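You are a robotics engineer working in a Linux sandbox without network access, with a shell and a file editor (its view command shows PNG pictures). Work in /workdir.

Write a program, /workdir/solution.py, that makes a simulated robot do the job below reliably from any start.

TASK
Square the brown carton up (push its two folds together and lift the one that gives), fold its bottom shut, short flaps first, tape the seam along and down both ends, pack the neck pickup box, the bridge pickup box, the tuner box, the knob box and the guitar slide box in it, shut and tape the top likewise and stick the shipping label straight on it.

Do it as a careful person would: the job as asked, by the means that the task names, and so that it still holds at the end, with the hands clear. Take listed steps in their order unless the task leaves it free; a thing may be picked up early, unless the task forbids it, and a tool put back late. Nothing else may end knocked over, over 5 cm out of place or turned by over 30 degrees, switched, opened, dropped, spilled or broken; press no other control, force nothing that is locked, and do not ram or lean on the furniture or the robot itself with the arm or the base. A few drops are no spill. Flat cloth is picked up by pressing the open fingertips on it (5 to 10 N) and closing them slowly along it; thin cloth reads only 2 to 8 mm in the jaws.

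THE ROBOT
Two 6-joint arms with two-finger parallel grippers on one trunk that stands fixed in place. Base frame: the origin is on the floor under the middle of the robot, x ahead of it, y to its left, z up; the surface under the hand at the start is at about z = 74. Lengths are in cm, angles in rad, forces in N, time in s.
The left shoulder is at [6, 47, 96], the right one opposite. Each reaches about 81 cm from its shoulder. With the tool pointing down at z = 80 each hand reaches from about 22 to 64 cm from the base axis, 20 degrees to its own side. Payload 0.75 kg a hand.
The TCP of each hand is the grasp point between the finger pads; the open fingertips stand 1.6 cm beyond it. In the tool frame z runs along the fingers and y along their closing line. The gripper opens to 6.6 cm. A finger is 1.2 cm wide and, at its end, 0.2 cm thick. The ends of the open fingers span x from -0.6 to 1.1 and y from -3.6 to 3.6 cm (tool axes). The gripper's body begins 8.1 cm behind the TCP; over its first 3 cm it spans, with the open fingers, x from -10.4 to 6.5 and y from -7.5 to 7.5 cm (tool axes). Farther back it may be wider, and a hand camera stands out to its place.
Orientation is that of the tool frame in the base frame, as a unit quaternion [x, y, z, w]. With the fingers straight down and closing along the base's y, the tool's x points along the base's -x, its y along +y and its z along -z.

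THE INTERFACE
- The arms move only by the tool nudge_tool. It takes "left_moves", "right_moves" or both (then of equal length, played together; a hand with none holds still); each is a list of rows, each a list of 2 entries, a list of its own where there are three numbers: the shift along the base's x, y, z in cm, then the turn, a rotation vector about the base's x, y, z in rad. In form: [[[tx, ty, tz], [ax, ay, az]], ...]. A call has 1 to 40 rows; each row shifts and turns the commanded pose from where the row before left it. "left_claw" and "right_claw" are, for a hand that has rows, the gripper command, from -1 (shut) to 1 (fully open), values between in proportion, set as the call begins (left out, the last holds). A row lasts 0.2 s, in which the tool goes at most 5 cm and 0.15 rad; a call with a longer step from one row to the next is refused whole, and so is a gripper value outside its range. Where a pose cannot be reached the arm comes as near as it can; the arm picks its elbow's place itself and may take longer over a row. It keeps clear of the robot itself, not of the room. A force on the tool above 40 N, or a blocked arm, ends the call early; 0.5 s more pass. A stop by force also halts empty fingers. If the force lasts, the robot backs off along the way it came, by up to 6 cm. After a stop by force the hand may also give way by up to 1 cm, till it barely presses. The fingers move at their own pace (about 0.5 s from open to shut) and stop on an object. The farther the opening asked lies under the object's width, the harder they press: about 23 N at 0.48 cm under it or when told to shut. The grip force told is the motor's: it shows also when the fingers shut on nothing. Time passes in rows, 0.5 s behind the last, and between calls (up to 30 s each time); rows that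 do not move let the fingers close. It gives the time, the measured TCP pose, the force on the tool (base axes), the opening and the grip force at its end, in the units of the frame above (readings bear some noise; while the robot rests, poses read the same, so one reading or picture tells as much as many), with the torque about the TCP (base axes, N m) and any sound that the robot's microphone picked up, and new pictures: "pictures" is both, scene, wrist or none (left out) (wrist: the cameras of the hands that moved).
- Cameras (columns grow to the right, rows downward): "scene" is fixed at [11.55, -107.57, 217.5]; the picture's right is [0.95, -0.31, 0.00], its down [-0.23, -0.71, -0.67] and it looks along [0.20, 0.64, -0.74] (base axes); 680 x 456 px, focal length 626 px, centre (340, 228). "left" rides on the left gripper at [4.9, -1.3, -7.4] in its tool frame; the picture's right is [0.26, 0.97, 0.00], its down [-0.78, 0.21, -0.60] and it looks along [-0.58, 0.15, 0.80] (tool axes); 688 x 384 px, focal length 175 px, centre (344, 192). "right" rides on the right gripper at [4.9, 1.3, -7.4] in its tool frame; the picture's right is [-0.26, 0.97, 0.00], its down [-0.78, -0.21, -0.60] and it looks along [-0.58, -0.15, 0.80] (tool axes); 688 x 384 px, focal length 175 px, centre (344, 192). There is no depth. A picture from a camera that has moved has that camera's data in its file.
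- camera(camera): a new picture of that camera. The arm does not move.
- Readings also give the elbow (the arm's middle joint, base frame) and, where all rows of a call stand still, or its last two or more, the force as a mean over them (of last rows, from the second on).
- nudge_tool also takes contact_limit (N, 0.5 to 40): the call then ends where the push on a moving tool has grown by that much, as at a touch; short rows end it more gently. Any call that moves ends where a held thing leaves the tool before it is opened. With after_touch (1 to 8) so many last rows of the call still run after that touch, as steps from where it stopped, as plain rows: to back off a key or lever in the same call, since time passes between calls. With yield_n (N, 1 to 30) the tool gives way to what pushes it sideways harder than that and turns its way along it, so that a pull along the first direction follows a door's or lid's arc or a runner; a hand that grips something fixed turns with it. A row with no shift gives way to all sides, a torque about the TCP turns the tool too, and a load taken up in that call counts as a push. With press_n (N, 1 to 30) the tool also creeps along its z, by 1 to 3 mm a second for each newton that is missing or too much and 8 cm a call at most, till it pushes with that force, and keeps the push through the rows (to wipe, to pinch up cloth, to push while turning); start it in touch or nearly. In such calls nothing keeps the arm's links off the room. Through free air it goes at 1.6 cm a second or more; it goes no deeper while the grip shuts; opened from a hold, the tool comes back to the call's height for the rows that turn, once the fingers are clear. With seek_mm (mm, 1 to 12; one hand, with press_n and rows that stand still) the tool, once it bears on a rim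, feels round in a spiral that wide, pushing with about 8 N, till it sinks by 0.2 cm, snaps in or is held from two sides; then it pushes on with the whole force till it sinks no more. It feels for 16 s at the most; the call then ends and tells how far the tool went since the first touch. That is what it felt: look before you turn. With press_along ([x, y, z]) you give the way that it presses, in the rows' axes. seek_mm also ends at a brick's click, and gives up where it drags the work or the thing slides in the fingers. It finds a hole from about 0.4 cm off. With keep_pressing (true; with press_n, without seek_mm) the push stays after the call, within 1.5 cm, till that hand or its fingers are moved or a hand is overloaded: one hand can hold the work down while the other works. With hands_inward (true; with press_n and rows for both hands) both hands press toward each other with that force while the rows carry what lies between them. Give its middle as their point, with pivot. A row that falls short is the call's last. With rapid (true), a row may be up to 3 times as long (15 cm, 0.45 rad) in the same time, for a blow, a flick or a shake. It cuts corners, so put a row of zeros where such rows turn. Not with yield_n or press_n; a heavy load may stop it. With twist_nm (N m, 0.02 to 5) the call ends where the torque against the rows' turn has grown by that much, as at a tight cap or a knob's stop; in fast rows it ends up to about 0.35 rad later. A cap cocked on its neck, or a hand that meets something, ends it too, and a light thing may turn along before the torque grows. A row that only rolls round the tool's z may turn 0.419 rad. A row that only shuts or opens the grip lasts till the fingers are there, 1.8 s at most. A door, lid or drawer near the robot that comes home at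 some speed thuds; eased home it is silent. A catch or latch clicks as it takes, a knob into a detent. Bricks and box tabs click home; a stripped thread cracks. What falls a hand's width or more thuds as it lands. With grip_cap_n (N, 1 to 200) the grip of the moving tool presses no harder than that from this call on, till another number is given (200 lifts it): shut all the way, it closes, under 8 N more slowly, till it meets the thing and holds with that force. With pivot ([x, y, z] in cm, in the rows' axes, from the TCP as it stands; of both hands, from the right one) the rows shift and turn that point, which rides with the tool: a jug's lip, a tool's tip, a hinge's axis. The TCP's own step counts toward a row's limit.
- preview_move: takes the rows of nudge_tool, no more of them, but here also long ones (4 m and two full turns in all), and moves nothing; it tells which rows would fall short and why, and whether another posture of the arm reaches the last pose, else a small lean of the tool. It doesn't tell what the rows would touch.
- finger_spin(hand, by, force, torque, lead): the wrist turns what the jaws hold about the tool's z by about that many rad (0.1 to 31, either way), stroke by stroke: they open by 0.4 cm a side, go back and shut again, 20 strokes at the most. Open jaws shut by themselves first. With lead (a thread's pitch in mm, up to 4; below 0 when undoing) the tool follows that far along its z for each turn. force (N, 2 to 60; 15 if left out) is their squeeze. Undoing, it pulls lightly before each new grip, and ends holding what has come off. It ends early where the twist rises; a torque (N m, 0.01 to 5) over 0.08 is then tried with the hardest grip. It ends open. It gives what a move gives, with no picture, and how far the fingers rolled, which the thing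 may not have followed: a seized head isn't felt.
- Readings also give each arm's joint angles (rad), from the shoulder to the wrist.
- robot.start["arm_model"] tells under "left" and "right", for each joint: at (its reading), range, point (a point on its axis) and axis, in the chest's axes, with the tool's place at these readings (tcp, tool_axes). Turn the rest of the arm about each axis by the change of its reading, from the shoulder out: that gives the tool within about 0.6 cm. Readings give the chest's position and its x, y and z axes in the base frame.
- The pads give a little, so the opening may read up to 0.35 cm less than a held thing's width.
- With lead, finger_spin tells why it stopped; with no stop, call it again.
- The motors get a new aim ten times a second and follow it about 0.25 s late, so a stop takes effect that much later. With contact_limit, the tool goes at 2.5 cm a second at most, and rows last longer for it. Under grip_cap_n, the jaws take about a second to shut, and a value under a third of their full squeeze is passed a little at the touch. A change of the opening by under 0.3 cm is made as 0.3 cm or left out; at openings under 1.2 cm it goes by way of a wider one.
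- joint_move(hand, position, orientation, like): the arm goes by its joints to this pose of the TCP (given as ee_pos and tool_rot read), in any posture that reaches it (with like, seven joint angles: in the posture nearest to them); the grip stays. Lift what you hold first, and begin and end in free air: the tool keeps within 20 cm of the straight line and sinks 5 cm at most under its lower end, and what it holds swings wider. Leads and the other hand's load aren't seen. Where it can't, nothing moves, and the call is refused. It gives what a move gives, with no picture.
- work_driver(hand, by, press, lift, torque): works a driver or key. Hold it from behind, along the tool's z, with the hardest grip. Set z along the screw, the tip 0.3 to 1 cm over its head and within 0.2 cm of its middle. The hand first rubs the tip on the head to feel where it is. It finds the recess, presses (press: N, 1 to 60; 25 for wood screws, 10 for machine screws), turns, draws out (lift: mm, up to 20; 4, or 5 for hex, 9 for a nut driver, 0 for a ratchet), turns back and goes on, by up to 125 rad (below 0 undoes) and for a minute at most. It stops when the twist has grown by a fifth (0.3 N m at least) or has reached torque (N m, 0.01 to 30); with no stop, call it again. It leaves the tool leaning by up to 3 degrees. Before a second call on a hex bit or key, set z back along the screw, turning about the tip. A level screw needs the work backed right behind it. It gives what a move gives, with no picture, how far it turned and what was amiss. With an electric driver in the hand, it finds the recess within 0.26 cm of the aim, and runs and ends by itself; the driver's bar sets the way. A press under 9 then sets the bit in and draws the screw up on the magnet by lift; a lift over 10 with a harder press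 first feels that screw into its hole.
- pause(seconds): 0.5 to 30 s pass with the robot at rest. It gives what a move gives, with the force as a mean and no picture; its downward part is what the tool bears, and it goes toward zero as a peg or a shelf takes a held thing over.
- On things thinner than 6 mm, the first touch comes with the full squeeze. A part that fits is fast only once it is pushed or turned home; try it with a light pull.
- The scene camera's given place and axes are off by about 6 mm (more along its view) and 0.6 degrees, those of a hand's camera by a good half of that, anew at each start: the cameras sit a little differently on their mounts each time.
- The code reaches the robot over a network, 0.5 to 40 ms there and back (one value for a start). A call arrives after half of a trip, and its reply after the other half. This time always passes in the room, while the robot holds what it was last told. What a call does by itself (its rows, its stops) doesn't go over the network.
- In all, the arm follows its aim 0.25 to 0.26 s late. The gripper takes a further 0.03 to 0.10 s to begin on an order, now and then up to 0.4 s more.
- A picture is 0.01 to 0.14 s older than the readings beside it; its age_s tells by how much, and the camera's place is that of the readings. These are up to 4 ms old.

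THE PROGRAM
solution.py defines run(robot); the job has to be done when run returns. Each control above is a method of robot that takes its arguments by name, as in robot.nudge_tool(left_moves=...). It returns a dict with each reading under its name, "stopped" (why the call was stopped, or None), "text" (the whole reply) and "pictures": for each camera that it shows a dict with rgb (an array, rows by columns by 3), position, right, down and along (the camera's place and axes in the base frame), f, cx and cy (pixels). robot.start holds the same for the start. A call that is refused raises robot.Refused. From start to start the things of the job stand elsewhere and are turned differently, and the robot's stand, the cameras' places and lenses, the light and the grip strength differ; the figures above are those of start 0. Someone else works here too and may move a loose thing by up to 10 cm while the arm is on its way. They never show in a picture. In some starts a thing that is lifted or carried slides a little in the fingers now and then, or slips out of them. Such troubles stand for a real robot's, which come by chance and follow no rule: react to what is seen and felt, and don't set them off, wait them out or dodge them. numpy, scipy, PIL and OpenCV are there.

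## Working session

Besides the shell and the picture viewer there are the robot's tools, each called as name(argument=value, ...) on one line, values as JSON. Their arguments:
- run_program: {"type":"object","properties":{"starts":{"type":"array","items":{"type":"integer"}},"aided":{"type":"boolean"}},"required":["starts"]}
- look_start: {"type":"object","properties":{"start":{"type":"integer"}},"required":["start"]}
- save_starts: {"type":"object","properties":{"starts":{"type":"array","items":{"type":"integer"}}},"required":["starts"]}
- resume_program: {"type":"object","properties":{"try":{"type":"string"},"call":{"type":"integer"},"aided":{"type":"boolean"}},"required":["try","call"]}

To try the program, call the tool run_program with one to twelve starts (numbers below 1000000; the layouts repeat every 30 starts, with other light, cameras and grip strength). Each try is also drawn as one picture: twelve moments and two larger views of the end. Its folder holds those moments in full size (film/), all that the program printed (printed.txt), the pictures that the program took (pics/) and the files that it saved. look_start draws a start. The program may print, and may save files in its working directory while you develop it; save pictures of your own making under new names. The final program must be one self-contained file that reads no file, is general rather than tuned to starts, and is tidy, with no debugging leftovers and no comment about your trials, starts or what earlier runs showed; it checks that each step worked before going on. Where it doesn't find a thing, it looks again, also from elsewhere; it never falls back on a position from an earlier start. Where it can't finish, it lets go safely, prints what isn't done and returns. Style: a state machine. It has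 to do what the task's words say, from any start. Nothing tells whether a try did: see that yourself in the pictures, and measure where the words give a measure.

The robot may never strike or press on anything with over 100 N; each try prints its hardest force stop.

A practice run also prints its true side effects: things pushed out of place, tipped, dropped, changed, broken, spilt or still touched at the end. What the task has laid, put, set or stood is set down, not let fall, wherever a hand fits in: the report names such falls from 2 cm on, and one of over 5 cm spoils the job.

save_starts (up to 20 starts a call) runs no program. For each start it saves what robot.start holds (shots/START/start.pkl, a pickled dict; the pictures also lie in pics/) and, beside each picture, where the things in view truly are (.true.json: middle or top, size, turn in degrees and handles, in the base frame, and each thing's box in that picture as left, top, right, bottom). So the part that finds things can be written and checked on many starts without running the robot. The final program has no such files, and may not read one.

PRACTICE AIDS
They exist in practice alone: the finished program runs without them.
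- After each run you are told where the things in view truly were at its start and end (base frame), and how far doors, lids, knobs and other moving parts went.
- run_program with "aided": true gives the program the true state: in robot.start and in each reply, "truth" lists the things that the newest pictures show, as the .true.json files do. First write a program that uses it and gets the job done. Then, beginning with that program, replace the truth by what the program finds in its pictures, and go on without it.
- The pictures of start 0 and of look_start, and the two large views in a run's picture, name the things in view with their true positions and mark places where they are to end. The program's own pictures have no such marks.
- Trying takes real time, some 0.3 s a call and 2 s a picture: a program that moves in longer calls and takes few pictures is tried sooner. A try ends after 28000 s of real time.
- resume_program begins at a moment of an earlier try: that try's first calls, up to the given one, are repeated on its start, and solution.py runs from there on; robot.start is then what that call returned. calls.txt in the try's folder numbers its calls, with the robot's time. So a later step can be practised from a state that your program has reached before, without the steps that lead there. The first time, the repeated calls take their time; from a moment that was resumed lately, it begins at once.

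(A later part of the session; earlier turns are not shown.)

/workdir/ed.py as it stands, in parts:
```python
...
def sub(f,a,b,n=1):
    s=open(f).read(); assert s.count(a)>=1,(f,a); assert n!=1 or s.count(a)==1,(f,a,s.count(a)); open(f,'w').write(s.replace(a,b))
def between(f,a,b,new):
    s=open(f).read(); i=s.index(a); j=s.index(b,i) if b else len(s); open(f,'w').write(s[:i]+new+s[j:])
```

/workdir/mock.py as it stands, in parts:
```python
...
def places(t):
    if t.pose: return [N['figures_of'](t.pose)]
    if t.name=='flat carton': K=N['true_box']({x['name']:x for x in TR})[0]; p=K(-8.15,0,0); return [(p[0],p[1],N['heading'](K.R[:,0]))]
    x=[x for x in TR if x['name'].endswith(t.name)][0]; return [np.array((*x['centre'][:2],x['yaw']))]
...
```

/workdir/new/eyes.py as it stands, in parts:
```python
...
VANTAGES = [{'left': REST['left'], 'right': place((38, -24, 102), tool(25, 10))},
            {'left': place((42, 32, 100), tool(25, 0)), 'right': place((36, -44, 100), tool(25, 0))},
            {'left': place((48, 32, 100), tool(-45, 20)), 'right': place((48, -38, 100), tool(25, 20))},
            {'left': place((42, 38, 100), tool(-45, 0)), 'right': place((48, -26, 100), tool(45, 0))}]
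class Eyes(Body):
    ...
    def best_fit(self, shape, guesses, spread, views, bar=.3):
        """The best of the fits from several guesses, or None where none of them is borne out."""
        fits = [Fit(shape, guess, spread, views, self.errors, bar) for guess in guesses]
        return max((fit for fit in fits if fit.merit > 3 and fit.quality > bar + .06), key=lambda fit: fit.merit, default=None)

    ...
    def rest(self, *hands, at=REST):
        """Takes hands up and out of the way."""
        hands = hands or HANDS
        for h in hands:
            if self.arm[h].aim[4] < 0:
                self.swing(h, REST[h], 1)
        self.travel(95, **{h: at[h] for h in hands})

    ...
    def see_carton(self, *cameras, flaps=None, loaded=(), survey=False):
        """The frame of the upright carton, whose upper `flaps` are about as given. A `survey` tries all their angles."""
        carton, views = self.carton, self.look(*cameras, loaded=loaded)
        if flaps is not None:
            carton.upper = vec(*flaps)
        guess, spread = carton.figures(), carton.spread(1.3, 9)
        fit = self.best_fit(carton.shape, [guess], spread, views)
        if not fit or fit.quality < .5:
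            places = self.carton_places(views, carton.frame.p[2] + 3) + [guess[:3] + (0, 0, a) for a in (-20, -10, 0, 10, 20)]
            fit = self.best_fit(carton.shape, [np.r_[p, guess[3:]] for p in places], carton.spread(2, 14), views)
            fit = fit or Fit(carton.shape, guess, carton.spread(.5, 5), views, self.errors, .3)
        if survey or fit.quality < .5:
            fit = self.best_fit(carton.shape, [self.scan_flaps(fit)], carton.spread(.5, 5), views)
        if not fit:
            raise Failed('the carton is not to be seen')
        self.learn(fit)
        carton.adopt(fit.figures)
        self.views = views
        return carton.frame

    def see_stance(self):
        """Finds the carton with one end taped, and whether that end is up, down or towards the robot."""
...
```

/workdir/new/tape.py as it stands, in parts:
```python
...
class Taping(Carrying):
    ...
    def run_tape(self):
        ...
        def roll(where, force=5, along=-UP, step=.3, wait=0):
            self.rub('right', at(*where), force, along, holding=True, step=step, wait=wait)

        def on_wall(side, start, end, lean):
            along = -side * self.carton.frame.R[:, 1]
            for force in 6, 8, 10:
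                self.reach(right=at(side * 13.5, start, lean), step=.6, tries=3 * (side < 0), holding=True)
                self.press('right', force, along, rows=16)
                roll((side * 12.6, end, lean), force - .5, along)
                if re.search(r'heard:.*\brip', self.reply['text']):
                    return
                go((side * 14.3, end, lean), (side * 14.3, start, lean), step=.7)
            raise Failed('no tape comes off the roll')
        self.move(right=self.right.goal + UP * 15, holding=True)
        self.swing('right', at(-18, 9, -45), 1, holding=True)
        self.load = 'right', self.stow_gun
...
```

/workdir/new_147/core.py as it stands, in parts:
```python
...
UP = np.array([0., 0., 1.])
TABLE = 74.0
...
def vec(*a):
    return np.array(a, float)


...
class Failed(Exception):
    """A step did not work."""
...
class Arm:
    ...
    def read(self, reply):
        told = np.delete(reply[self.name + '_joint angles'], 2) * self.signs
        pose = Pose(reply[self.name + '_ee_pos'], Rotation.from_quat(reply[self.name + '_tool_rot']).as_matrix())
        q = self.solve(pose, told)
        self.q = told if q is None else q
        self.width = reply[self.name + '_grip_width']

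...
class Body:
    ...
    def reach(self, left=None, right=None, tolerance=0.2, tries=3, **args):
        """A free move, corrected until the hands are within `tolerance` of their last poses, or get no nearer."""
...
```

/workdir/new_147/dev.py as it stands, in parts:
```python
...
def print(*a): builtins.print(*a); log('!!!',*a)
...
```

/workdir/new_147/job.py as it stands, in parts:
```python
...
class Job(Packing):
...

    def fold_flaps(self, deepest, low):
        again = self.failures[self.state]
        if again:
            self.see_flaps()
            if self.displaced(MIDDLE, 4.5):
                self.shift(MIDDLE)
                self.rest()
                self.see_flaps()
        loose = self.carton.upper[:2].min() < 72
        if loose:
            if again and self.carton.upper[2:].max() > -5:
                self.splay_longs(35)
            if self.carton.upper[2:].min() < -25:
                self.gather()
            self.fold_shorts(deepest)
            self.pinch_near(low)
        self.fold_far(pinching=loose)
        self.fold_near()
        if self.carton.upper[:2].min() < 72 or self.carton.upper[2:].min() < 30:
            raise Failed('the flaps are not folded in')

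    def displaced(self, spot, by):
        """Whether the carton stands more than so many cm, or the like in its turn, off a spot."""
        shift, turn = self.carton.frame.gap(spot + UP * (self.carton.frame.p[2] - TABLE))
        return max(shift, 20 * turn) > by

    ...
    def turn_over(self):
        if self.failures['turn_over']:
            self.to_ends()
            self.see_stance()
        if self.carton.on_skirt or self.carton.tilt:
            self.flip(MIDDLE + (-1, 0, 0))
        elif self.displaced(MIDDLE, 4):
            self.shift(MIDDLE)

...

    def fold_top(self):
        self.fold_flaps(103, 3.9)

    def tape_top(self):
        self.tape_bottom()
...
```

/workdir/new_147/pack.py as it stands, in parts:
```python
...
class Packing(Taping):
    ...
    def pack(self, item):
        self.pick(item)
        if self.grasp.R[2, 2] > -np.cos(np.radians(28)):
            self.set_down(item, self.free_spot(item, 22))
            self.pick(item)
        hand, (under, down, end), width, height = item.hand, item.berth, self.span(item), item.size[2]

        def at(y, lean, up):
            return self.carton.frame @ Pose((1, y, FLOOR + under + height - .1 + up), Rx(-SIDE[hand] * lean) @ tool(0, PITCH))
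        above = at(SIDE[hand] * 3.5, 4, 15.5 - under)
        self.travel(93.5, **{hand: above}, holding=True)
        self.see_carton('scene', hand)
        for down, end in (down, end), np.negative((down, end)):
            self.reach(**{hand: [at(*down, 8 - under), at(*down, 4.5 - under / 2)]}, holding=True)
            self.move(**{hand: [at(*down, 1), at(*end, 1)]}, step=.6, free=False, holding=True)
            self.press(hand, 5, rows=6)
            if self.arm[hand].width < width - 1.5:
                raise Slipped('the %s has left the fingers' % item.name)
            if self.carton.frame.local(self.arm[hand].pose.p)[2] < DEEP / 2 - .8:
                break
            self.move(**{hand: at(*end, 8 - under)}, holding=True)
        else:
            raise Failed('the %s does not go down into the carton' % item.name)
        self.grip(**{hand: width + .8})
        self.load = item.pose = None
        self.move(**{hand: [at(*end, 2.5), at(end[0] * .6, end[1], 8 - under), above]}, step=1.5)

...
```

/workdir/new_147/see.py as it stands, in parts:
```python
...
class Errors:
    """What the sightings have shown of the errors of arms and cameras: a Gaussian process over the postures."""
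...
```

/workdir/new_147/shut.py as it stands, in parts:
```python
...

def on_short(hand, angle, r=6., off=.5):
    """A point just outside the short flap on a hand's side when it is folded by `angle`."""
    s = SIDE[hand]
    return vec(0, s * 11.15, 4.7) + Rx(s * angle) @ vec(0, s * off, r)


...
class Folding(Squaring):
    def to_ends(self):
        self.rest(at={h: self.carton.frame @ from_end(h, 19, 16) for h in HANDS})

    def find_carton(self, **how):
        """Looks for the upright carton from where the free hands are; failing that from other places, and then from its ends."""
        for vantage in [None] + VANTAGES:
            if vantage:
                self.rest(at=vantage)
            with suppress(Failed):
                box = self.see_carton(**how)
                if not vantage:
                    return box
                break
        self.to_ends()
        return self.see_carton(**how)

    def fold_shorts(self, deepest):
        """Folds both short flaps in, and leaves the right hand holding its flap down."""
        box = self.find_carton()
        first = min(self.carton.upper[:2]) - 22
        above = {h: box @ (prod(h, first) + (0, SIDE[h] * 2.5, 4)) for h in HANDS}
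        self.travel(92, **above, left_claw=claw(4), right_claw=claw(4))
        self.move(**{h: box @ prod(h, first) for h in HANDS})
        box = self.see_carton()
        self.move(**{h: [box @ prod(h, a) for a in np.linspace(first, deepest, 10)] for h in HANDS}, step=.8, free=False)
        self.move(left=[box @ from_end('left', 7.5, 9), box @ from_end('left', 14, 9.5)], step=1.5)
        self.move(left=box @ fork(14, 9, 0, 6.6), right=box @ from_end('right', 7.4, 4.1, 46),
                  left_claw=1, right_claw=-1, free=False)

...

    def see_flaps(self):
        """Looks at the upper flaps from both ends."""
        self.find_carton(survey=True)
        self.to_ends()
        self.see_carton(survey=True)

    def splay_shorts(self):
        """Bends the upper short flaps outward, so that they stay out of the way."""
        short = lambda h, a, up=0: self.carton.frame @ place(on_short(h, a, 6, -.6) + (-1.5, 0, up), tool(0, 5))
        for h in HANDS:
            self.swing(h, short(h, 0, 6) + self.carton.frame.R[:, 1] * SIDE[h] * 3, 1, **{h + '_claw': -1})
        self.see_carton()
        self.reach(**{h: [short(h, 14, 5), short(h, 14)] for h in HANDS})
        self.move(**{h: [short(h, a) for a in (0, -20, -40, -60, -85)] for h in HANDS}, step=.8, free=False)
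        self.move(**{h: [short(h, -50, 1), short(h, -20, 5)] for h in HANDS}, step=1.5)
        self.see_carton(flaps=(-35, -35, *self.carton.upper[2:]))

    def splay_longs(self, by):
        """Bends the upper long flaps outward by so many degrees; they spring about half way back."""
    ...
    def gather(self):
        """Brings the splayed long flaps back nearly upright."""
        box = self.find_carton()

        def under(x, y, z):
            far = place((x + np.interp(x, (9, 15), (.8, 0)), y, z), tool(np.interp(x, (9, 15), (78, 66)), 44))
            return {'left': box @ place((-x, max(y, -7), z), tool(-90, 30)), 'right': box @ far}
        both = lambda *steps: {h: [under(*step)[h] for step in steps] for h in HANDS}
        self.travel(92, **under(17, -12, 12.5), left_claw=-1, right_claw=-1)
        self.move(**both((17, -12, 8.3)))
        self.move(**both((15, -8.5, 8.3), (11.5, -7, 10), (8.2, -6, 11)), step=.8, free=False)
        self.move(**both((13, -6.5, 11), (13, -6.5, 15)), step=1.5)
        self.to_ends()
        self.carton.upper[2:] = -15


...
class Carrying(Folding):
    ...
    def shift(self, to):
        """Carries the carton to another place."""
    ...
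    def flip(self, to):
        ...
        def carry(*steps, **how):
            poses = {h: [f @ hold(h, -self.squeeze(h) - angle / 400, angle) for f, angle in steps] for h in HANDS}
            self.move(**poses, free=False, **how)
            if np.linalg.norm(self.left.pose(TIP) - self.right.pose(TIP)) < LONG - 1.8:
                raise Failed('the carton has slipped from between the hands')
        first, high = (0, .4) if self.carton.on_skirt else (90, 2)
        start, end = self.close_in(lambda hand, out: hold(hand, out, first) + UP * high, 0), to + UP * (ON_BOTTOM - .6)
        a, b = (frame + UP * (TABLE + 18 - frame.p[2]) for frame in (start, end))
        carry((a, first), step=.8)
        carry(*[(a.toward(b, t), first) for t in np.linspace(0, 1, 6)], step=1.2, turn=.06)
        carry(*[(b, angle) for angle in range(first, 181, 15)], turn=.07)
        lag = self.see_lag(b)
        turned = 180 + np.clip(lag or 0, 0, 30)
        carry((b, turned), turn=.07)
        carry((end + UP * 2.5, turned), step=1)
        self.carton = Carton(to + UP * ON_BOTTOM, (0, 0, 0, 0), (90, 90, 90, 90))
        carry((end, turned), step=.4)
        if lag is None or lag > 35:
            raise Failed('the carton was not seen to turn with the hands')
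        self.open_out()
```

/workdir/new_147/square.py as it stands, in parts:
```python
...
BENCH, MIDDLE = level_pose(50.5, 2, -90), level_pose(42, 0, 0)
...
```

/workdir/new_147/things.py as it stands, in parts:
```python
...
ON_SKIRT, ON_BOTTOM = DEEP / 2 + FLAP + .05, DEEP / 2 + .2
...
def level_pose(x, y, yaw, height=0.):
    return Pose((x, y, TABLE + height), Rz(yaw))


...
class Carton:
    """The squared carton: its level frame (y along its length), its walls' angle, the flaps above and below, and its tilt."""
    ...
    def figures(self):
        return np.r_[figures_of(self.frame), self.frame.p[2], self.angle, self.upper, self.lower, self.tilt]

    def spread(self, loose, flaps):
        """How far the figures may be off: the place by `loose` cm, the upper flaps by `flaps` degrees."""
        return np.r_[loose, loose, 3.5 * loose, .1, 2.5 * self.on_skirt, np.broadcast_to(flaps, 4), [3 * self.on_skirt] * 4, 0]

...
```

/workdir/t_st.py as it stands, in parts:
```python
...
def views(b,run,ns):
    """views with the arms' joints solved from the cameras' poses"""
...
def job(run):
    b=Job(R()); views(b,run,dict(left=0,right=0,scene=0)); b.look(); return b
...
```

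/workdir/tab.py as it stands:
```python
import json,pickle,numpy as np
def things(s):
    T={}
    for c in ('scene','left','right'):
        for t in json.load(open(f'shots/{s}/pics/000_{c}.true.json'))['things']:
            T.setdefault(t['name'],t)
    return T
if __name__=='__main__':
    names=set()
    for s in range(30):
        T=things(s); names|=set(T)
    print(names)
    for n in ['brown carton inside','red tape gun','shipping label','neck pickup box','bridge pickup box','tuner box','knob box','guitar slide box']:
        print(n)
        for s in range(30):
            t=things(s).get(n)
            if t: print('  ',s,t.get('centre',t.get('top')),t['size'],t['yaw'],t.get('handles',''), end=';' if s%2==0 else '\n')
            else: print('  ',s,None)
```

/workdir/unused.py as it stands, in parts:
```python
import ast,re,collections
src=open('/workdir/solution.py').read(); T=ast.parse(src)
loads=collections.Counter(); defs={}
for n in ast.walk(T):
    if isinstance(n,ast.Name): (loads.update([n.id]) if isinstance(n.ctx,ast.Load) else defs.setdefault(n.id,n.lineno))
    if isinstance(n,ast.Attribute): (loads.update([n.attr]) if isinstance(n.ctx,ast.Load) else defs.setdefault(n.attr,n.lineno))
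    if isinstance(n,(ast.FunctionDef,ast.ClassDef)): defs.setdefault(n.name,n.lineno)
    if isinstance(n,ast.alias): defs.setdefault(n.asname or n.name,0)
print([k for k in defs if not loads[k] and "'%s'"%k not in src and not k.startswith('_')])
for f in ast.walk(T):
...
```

View /workdir/v.png

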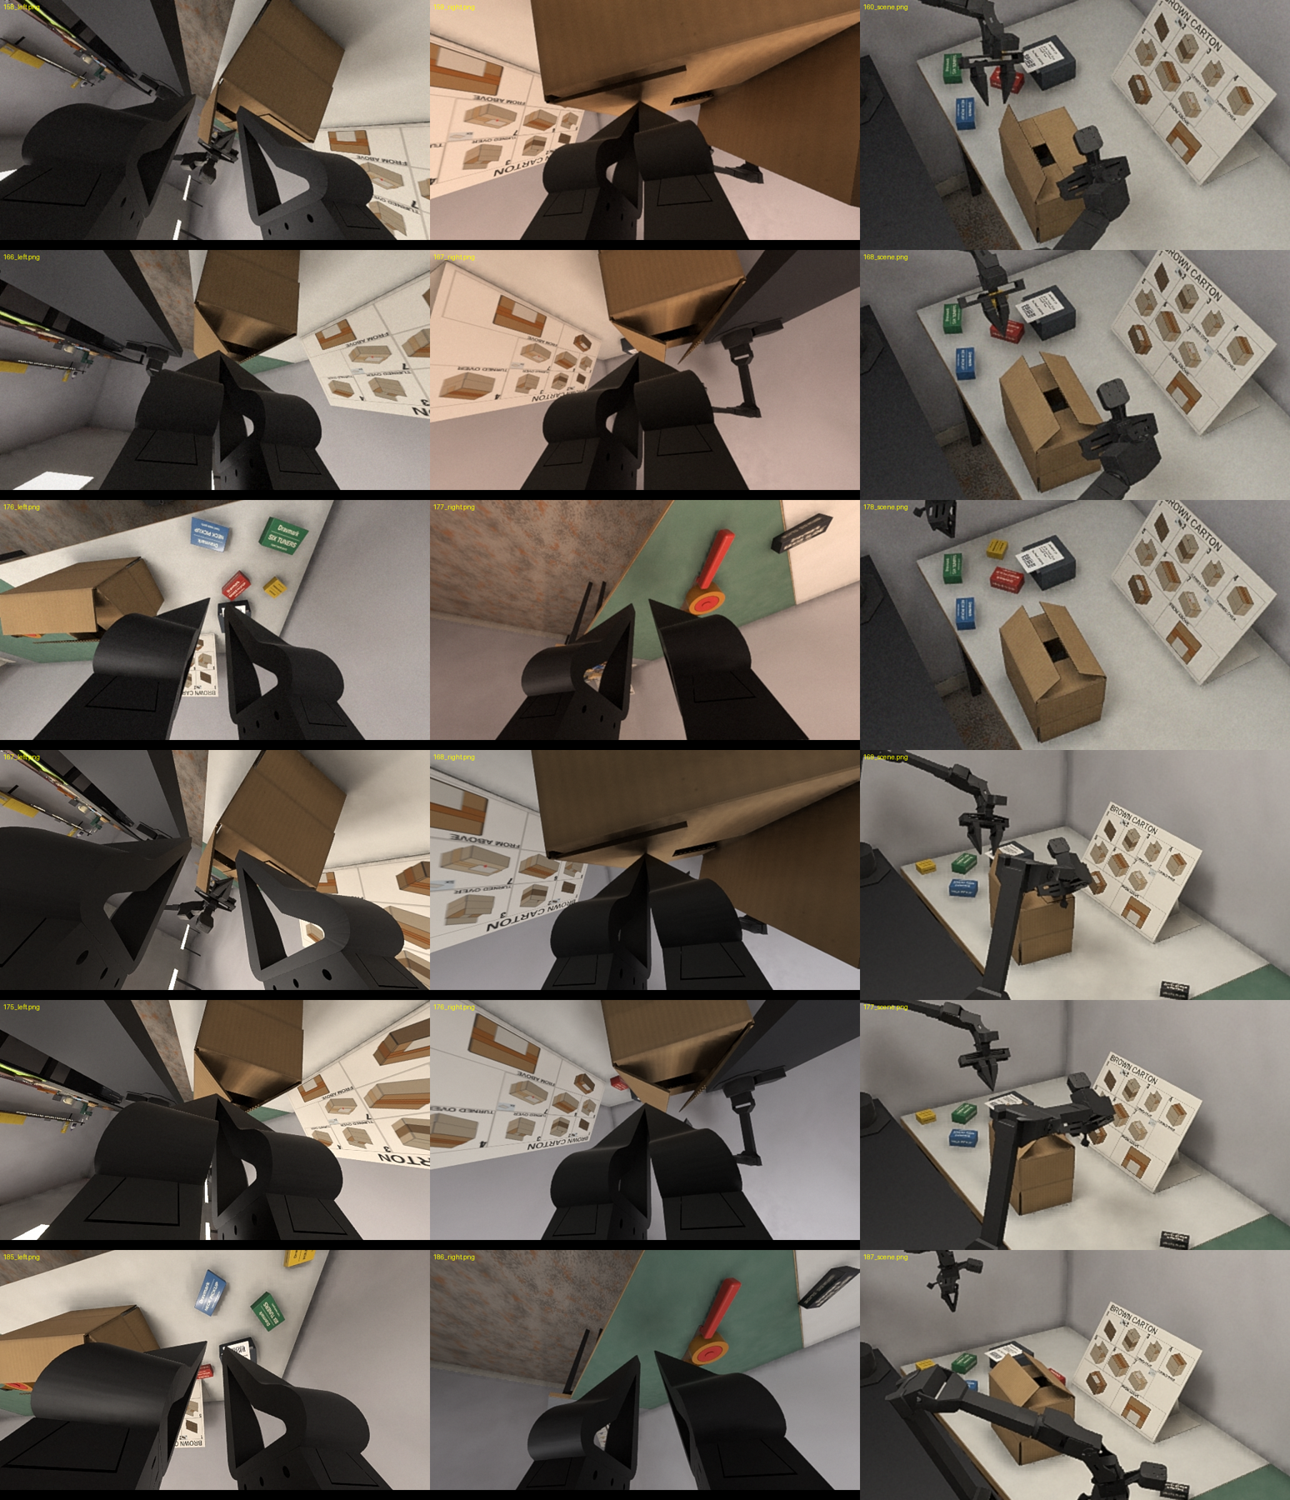

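```bash
cd /workdir && grep -h "see pack:\|see splay_longs\|see gather\|see fold_shorts" runs/117_start7[0-3]/log.txt | grep " box " | cut -c1-170 | head -14; python3 - <<'E'
from ed import *
# looking
sub('eyes.py',"""            fit = self.best_fit(carton.shape, [np.r_[p, guess[3:]] for p in places], carton.spread(2, 14), views)
""","""            guesses = [np.r_[p, guess[3:]] for p in places] + [np.r_[guess[:7], a, a, guess[9:]] for a in (-45, 0, 50) if survey]
            fit = self.best_fit(carton.shape, guesses, carton.spread(2, 14), views)
""")
between('shut.py','    def find_carton(self, **how):','    def fold_shorts','''    def find_carton(self, see=None, closely=False, **how):
        """Looks for the carton from where the free hands are, failing that from other places.

        After such a search, or to see it `closely`, it looks again from both ends.
        """
        see = see or self.see_carton
        for vantage in [None] + VANTAGES:
            if vantage:
                self.rest(at=vantage)
            with suppress(Failed):
                box = see(**how)
                if not (vantage or closely):
                    return box
                break
        self.to_ends()
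        return see(**how)

''')
between('shut.py','    def see_flaps(self):','    def splay_shorts','')
sub('shut.py',"        self.carton.upper[2:] = -15\n","        self.carton.upper[2:] = np.maximum(before, -15)\n")
sub('shut.py','''        """Brings the splayed long flaps back nearly upright."""
        box = self.find_carton()
''','''        """Brings the splayed long flaps back nearly upright."""
        before, box = self.carton.upper[2:], self.find_carton()
''')
sub('shut.py',"""        carry(*[(b, angle) for angle in range(first, 181, 15)], turn=.07)
""","""        self.carton.frame = to + UP * (start.p[2] - TABLE)
        carry(*[(b, angle) for angle in range(first, 181, 15)], turn=.07)
""")
sub('shut.py',"""def on_short(hand""","""SPLAYED = -35, -35, -45, -45


def on_short(hand""")
between('job.py','    def fold_flaps(self, deepest, low):','            self.fold_shorts(deepest)','''    def fold_flaps(self, deepest, low):
        again = self.failures[self.state]
        if again:
            self.find_carton(closely=True, survey=True)
            if self.displaced(MIDDLE, 4.5):
                self.shift(MIDDLE)
                self.rest()
                self.find_carton(closely=True, survey=True)
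        loose = self.carton.upper[:2].min() < 72
        if again and loose and self.carton.upper[2:].max() > -5:
            self.splay_longs(35)
        if self.carton.upper[2:].min() < -25:
            self.gather()
        if loose:
''')
sub('job.py',"""            self.to_ends()
            self.see_stance()
""","""            self.find_carton(self.see_stance, closely=True)
""")
sub('job.py',"""    def fold_top(self):
""","""    def fold_top(self):
        if not self.failures['fold_top']:
            self.carton.upper = vec(*SPLAYED)
""")
sub('pack.py',"        self.see_carton('scene', hand)\n","        self.see_carton('scene', hand, flaps=SPLAYED)\n")
sub('tape.py',"""            for force in 6, 8, 10:
                self.reach(""","""            for force in 6, 8, 10:
                if force > 6:
                    go((side * 14.3, end, lean), (side * 14.3, start, lean), step=.7)
                self.reach(""")
sub('tape.py',"""                    return
                go((side * 14.3, end, lean), (side * 14.3, start, lean), step=.7)
            raise Failed('no tape comes off the roll')
""","""                    break
""")
sub('tape.py',"""        def on_wall(side, start, end, lean):
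""","""        def on_wall(side, start, end, lean):
            \"\"\"Rolls along an end wall, and again harder while no tape is heard to come off the roll.\"\"\"
""")
E
cd /workdir; grep -n "see_flaps" new/*.py; sed -n 1,12p new/shut.py; cat > t_st4.py <<'E'
exec(open('t_st.py').read().split("if __name__")[0])
run='147_start128'; b=job(run)
for n in (270,274,278,287,291,300,304,308):
    views(b,run,dict(left=n,right=n+1,scene=n+2)); b.carton=Carton(level_pose(41,-17.5,39)+UP*ON_SKIRT,(90,)*4,(0,)*4); b.errors=Errors(b.arm); t=time.time()
    try: b.see_carton(survey=True); print(n,b.carton.figures()[:9],'%.1f'%(time.time()-t))
    except Failed as e: print(n,e)
E
python3 t_st4.py
```

```text
see fold_shorts:1477 #136 p59 lrs q0.68/417 m64 z4 box [41.7  0.2 -0.8] w91 [-9 -9  2 -1] d[ 0.2 -0.2] -0.3 | true t0 w91 [-8 -7 0 0] z0.0
see splay_longs:1555 #324 p123 lrs q0.70/649 m104 z5 box [39.4 -0.3  1.3] w90 [-37 -37 -48 -49] d[ 0.3 -0.2] 0.2 | true t0 w90 [-37 -36 -47 -49] z-0.1
see splay_longs:1555 #324 p123 lrs q0.70/646 m104 z4 box [39.4 -0.3  1.3] w90 [-37 -37 -48 -49] d[ 0.3 -0.2] 0.2 | true t0 w90 [-37 -36 -47 -49] z-0.1
see pack:1794 #338 p129 sl q0.52/660 m58 z1 box [39.3 -0.2  0.9] w90 [-36 -36 -48 -51] d[ 0.2 -0.2] -0.2 | true t0 w90 [-37 -36 -47 -49] z0.0
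see pack:1794 #382 p146 sl q0.49/656 m50 z1 box [39.4 -0.2  0.9] w90 [-35 -36 -49 -51] d[ 0.3 -0.2] -0.2 | true t0 w90 [-37 -36 -47 -49] z-0.0
see pack:1794 #382 p146 sl q0.49/658 m50 z3 box [39.4 -0.2  0.9] w90 [-35 -36 -49 -51] d[ 0.3 -0.2] -0.2 | true t0 w90 [-37 -36 -47 -49] z-0.0
see pack:1794 #382 p146 sl q0.49/656 m50 z1 box [39.4 -0.2  0.9] w90 [-35 -36 -49 -50] d[ 0.3 -0.1] -0.2 | true t0 w90 [-37 -36 -47 -49] z0.0
see pack:1794 #402 p152 sl q0.42/652 m33 z1 box [39.4 -0.2  1. ] w90 [-34 -36 -49 -51] d[ 0.3 -0.2] -0.0 | true t0 w90 [-37 -36 -47 -49] z-0.0
see pack:1794 #402 p152 sl q0.42/652 m33 z1 box [39.4 -0.2  1. ] w90 [-33 -36 -49 -51] d[ 0.3 -0.2] -0.0 | true t0 w90 [-37 -36 -47 -49] z-0.0
see pack:1794 #402 p152 sl q0.43/649 m33 z2 box [39.4 -0.2  1. ] w90 [-30 -36 -49 -51] d[ 0.3 -0.2] -0.0 | true t0 w90 [-37 -36 -47 -49] z-0.1
see pack:1794 #422 p158 sl q0.49/651 m50 z1 box [39.4 -0.3  1. ] w90 [-31 -36 -49 -51] d[ 0.3 -0.2] -0.1 | true t0 w90 [-37 -36 -47 -49] z-0.0
see pack:1794 #422 p158 sl q0.49/656 m52 z1 box [39.4 -0.2  1. ] w90 [-31 -36 -49 -51] d[ 0.3 -0.2] -0.1 | true t0 w90 [-37 -36 -47 -49] z-0.0
see pack:1794 #422 p158 sl q0.49/655 m51 z1 box [39.4 -0.2  1. ] w90 [-31 -36 -49 -51] d[ 0.3 -0.2] -0.1 | true t0 w90 [-37 -36 -47 -49] z-0.1
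see pack:1794 #441 p164 sr q0.50/562 m45 z1 box [39.3 -0.3  1.2] w90 [-33 -36 -48 -50] d[ 0.2 -0.2] 0.2 | true t0 w90 [-37 -36 -47 -49] z-0.0


# ---------------------------------------------------------------- folding the flaps

SPLAYED = -35, -35, -45, -45


def on_short(hand, angle, r=6., off=.5):
    """A point just outside the short flap on a hand's side when it is folded by `angle`."""
    s = SIDE[hand]
    return vec(0, s * 11.15, 4.7) + Rx(s * angle) @ vec(0, s * off, r)

270 the carton is not to be seen
274 [ 30.9 -12.2  65.2  87.1  86.4  87.2  91.3  90.   90. ] 3.7
278 the carton is not to be seen
287 the carton is not to be seen
291 the carton is not to be seen
300 the carton is not to be seen
304 [ 29.4 -12.6  70.2  87.1  93.   89.8  80.2  90.   89.3] 3.8
308 [ 30.7 -12.7 -13.2  87.1  90.   87.6  88.1  52.4  51.7] 4.0
```

```bash
cd /workdir && cat b.sh && ./b.sh done 3 && python3 mock.py 0 2>&1 | tail -5; ./b.sh final && python3 unused.py; awk 'length>130' solution.py; wc solution.py; wc new/*.py
```

```text
#!/bin/bash
# b.sh final | b.sh [STOP_STATE [GIVEUP [RUN START CALL]]]
cd /workdir; cat new/{core,see,things,eyes,handle,square,shut,tape,pack,job}.py > solution.py
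if [ "$1" != final ]; then
echo "STOP='${1:-done}'; GIVEUP=${2:-4}" >> solution.py
if [ -n "$3" ]; then python3 - >> solution.py <<E
import pickle,zlib,base64
D=pickle.load(open('runs/$3_start$4/data.pkl','rb')); S=D['states'][$5]
print('RESUME=%r'%base64.b64encode(zlib.compress(pickle.dumps((S,D['lessons'][:S['lessons']])))))
E
fi
cat new/dev.py >> solution.py; [ -n "$X" ] && cat $X >> solution.py
fi
python3 -m py_compile solution.py
mock: platform right ['on_wall:1748', 'roll:1738'] [23.3  5.5 90.3] 1.3802161460706657
mock: near tape gun right ['shift:1644', 'close_in:1627'] [ 47.6 -56.9  80.9] 1.2
mock: near carton right ['put_label:2108', 'stick_label:1895'] [39.6 -1.4 87.6] 1.2
END done {'square_up': 1, 'turn_over': 1, 'pack_boxes': 0}
mock ok 432 calls 981 s
[]
2122 lines Counter({110: 82, 120: 63, 130: 3})
  2121  13174 106453 solution.py
   444   2459  18760 new/core.py
   126    641   9077 new/dev.py
   179   1152   9825 new/eyes.py
   143    952   7660 new/handle.py
   204    728   8129 new/job.py
   109    690   5855 new/pack.py
   375   2863  21786 new/see.py
   239   1712  13225 new/shut.py
   138   1007   8078 new/square.py
   118    651   5822 new/tape.py
   172    960   7313 new/things.py
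  2247  13815 115530 total
```

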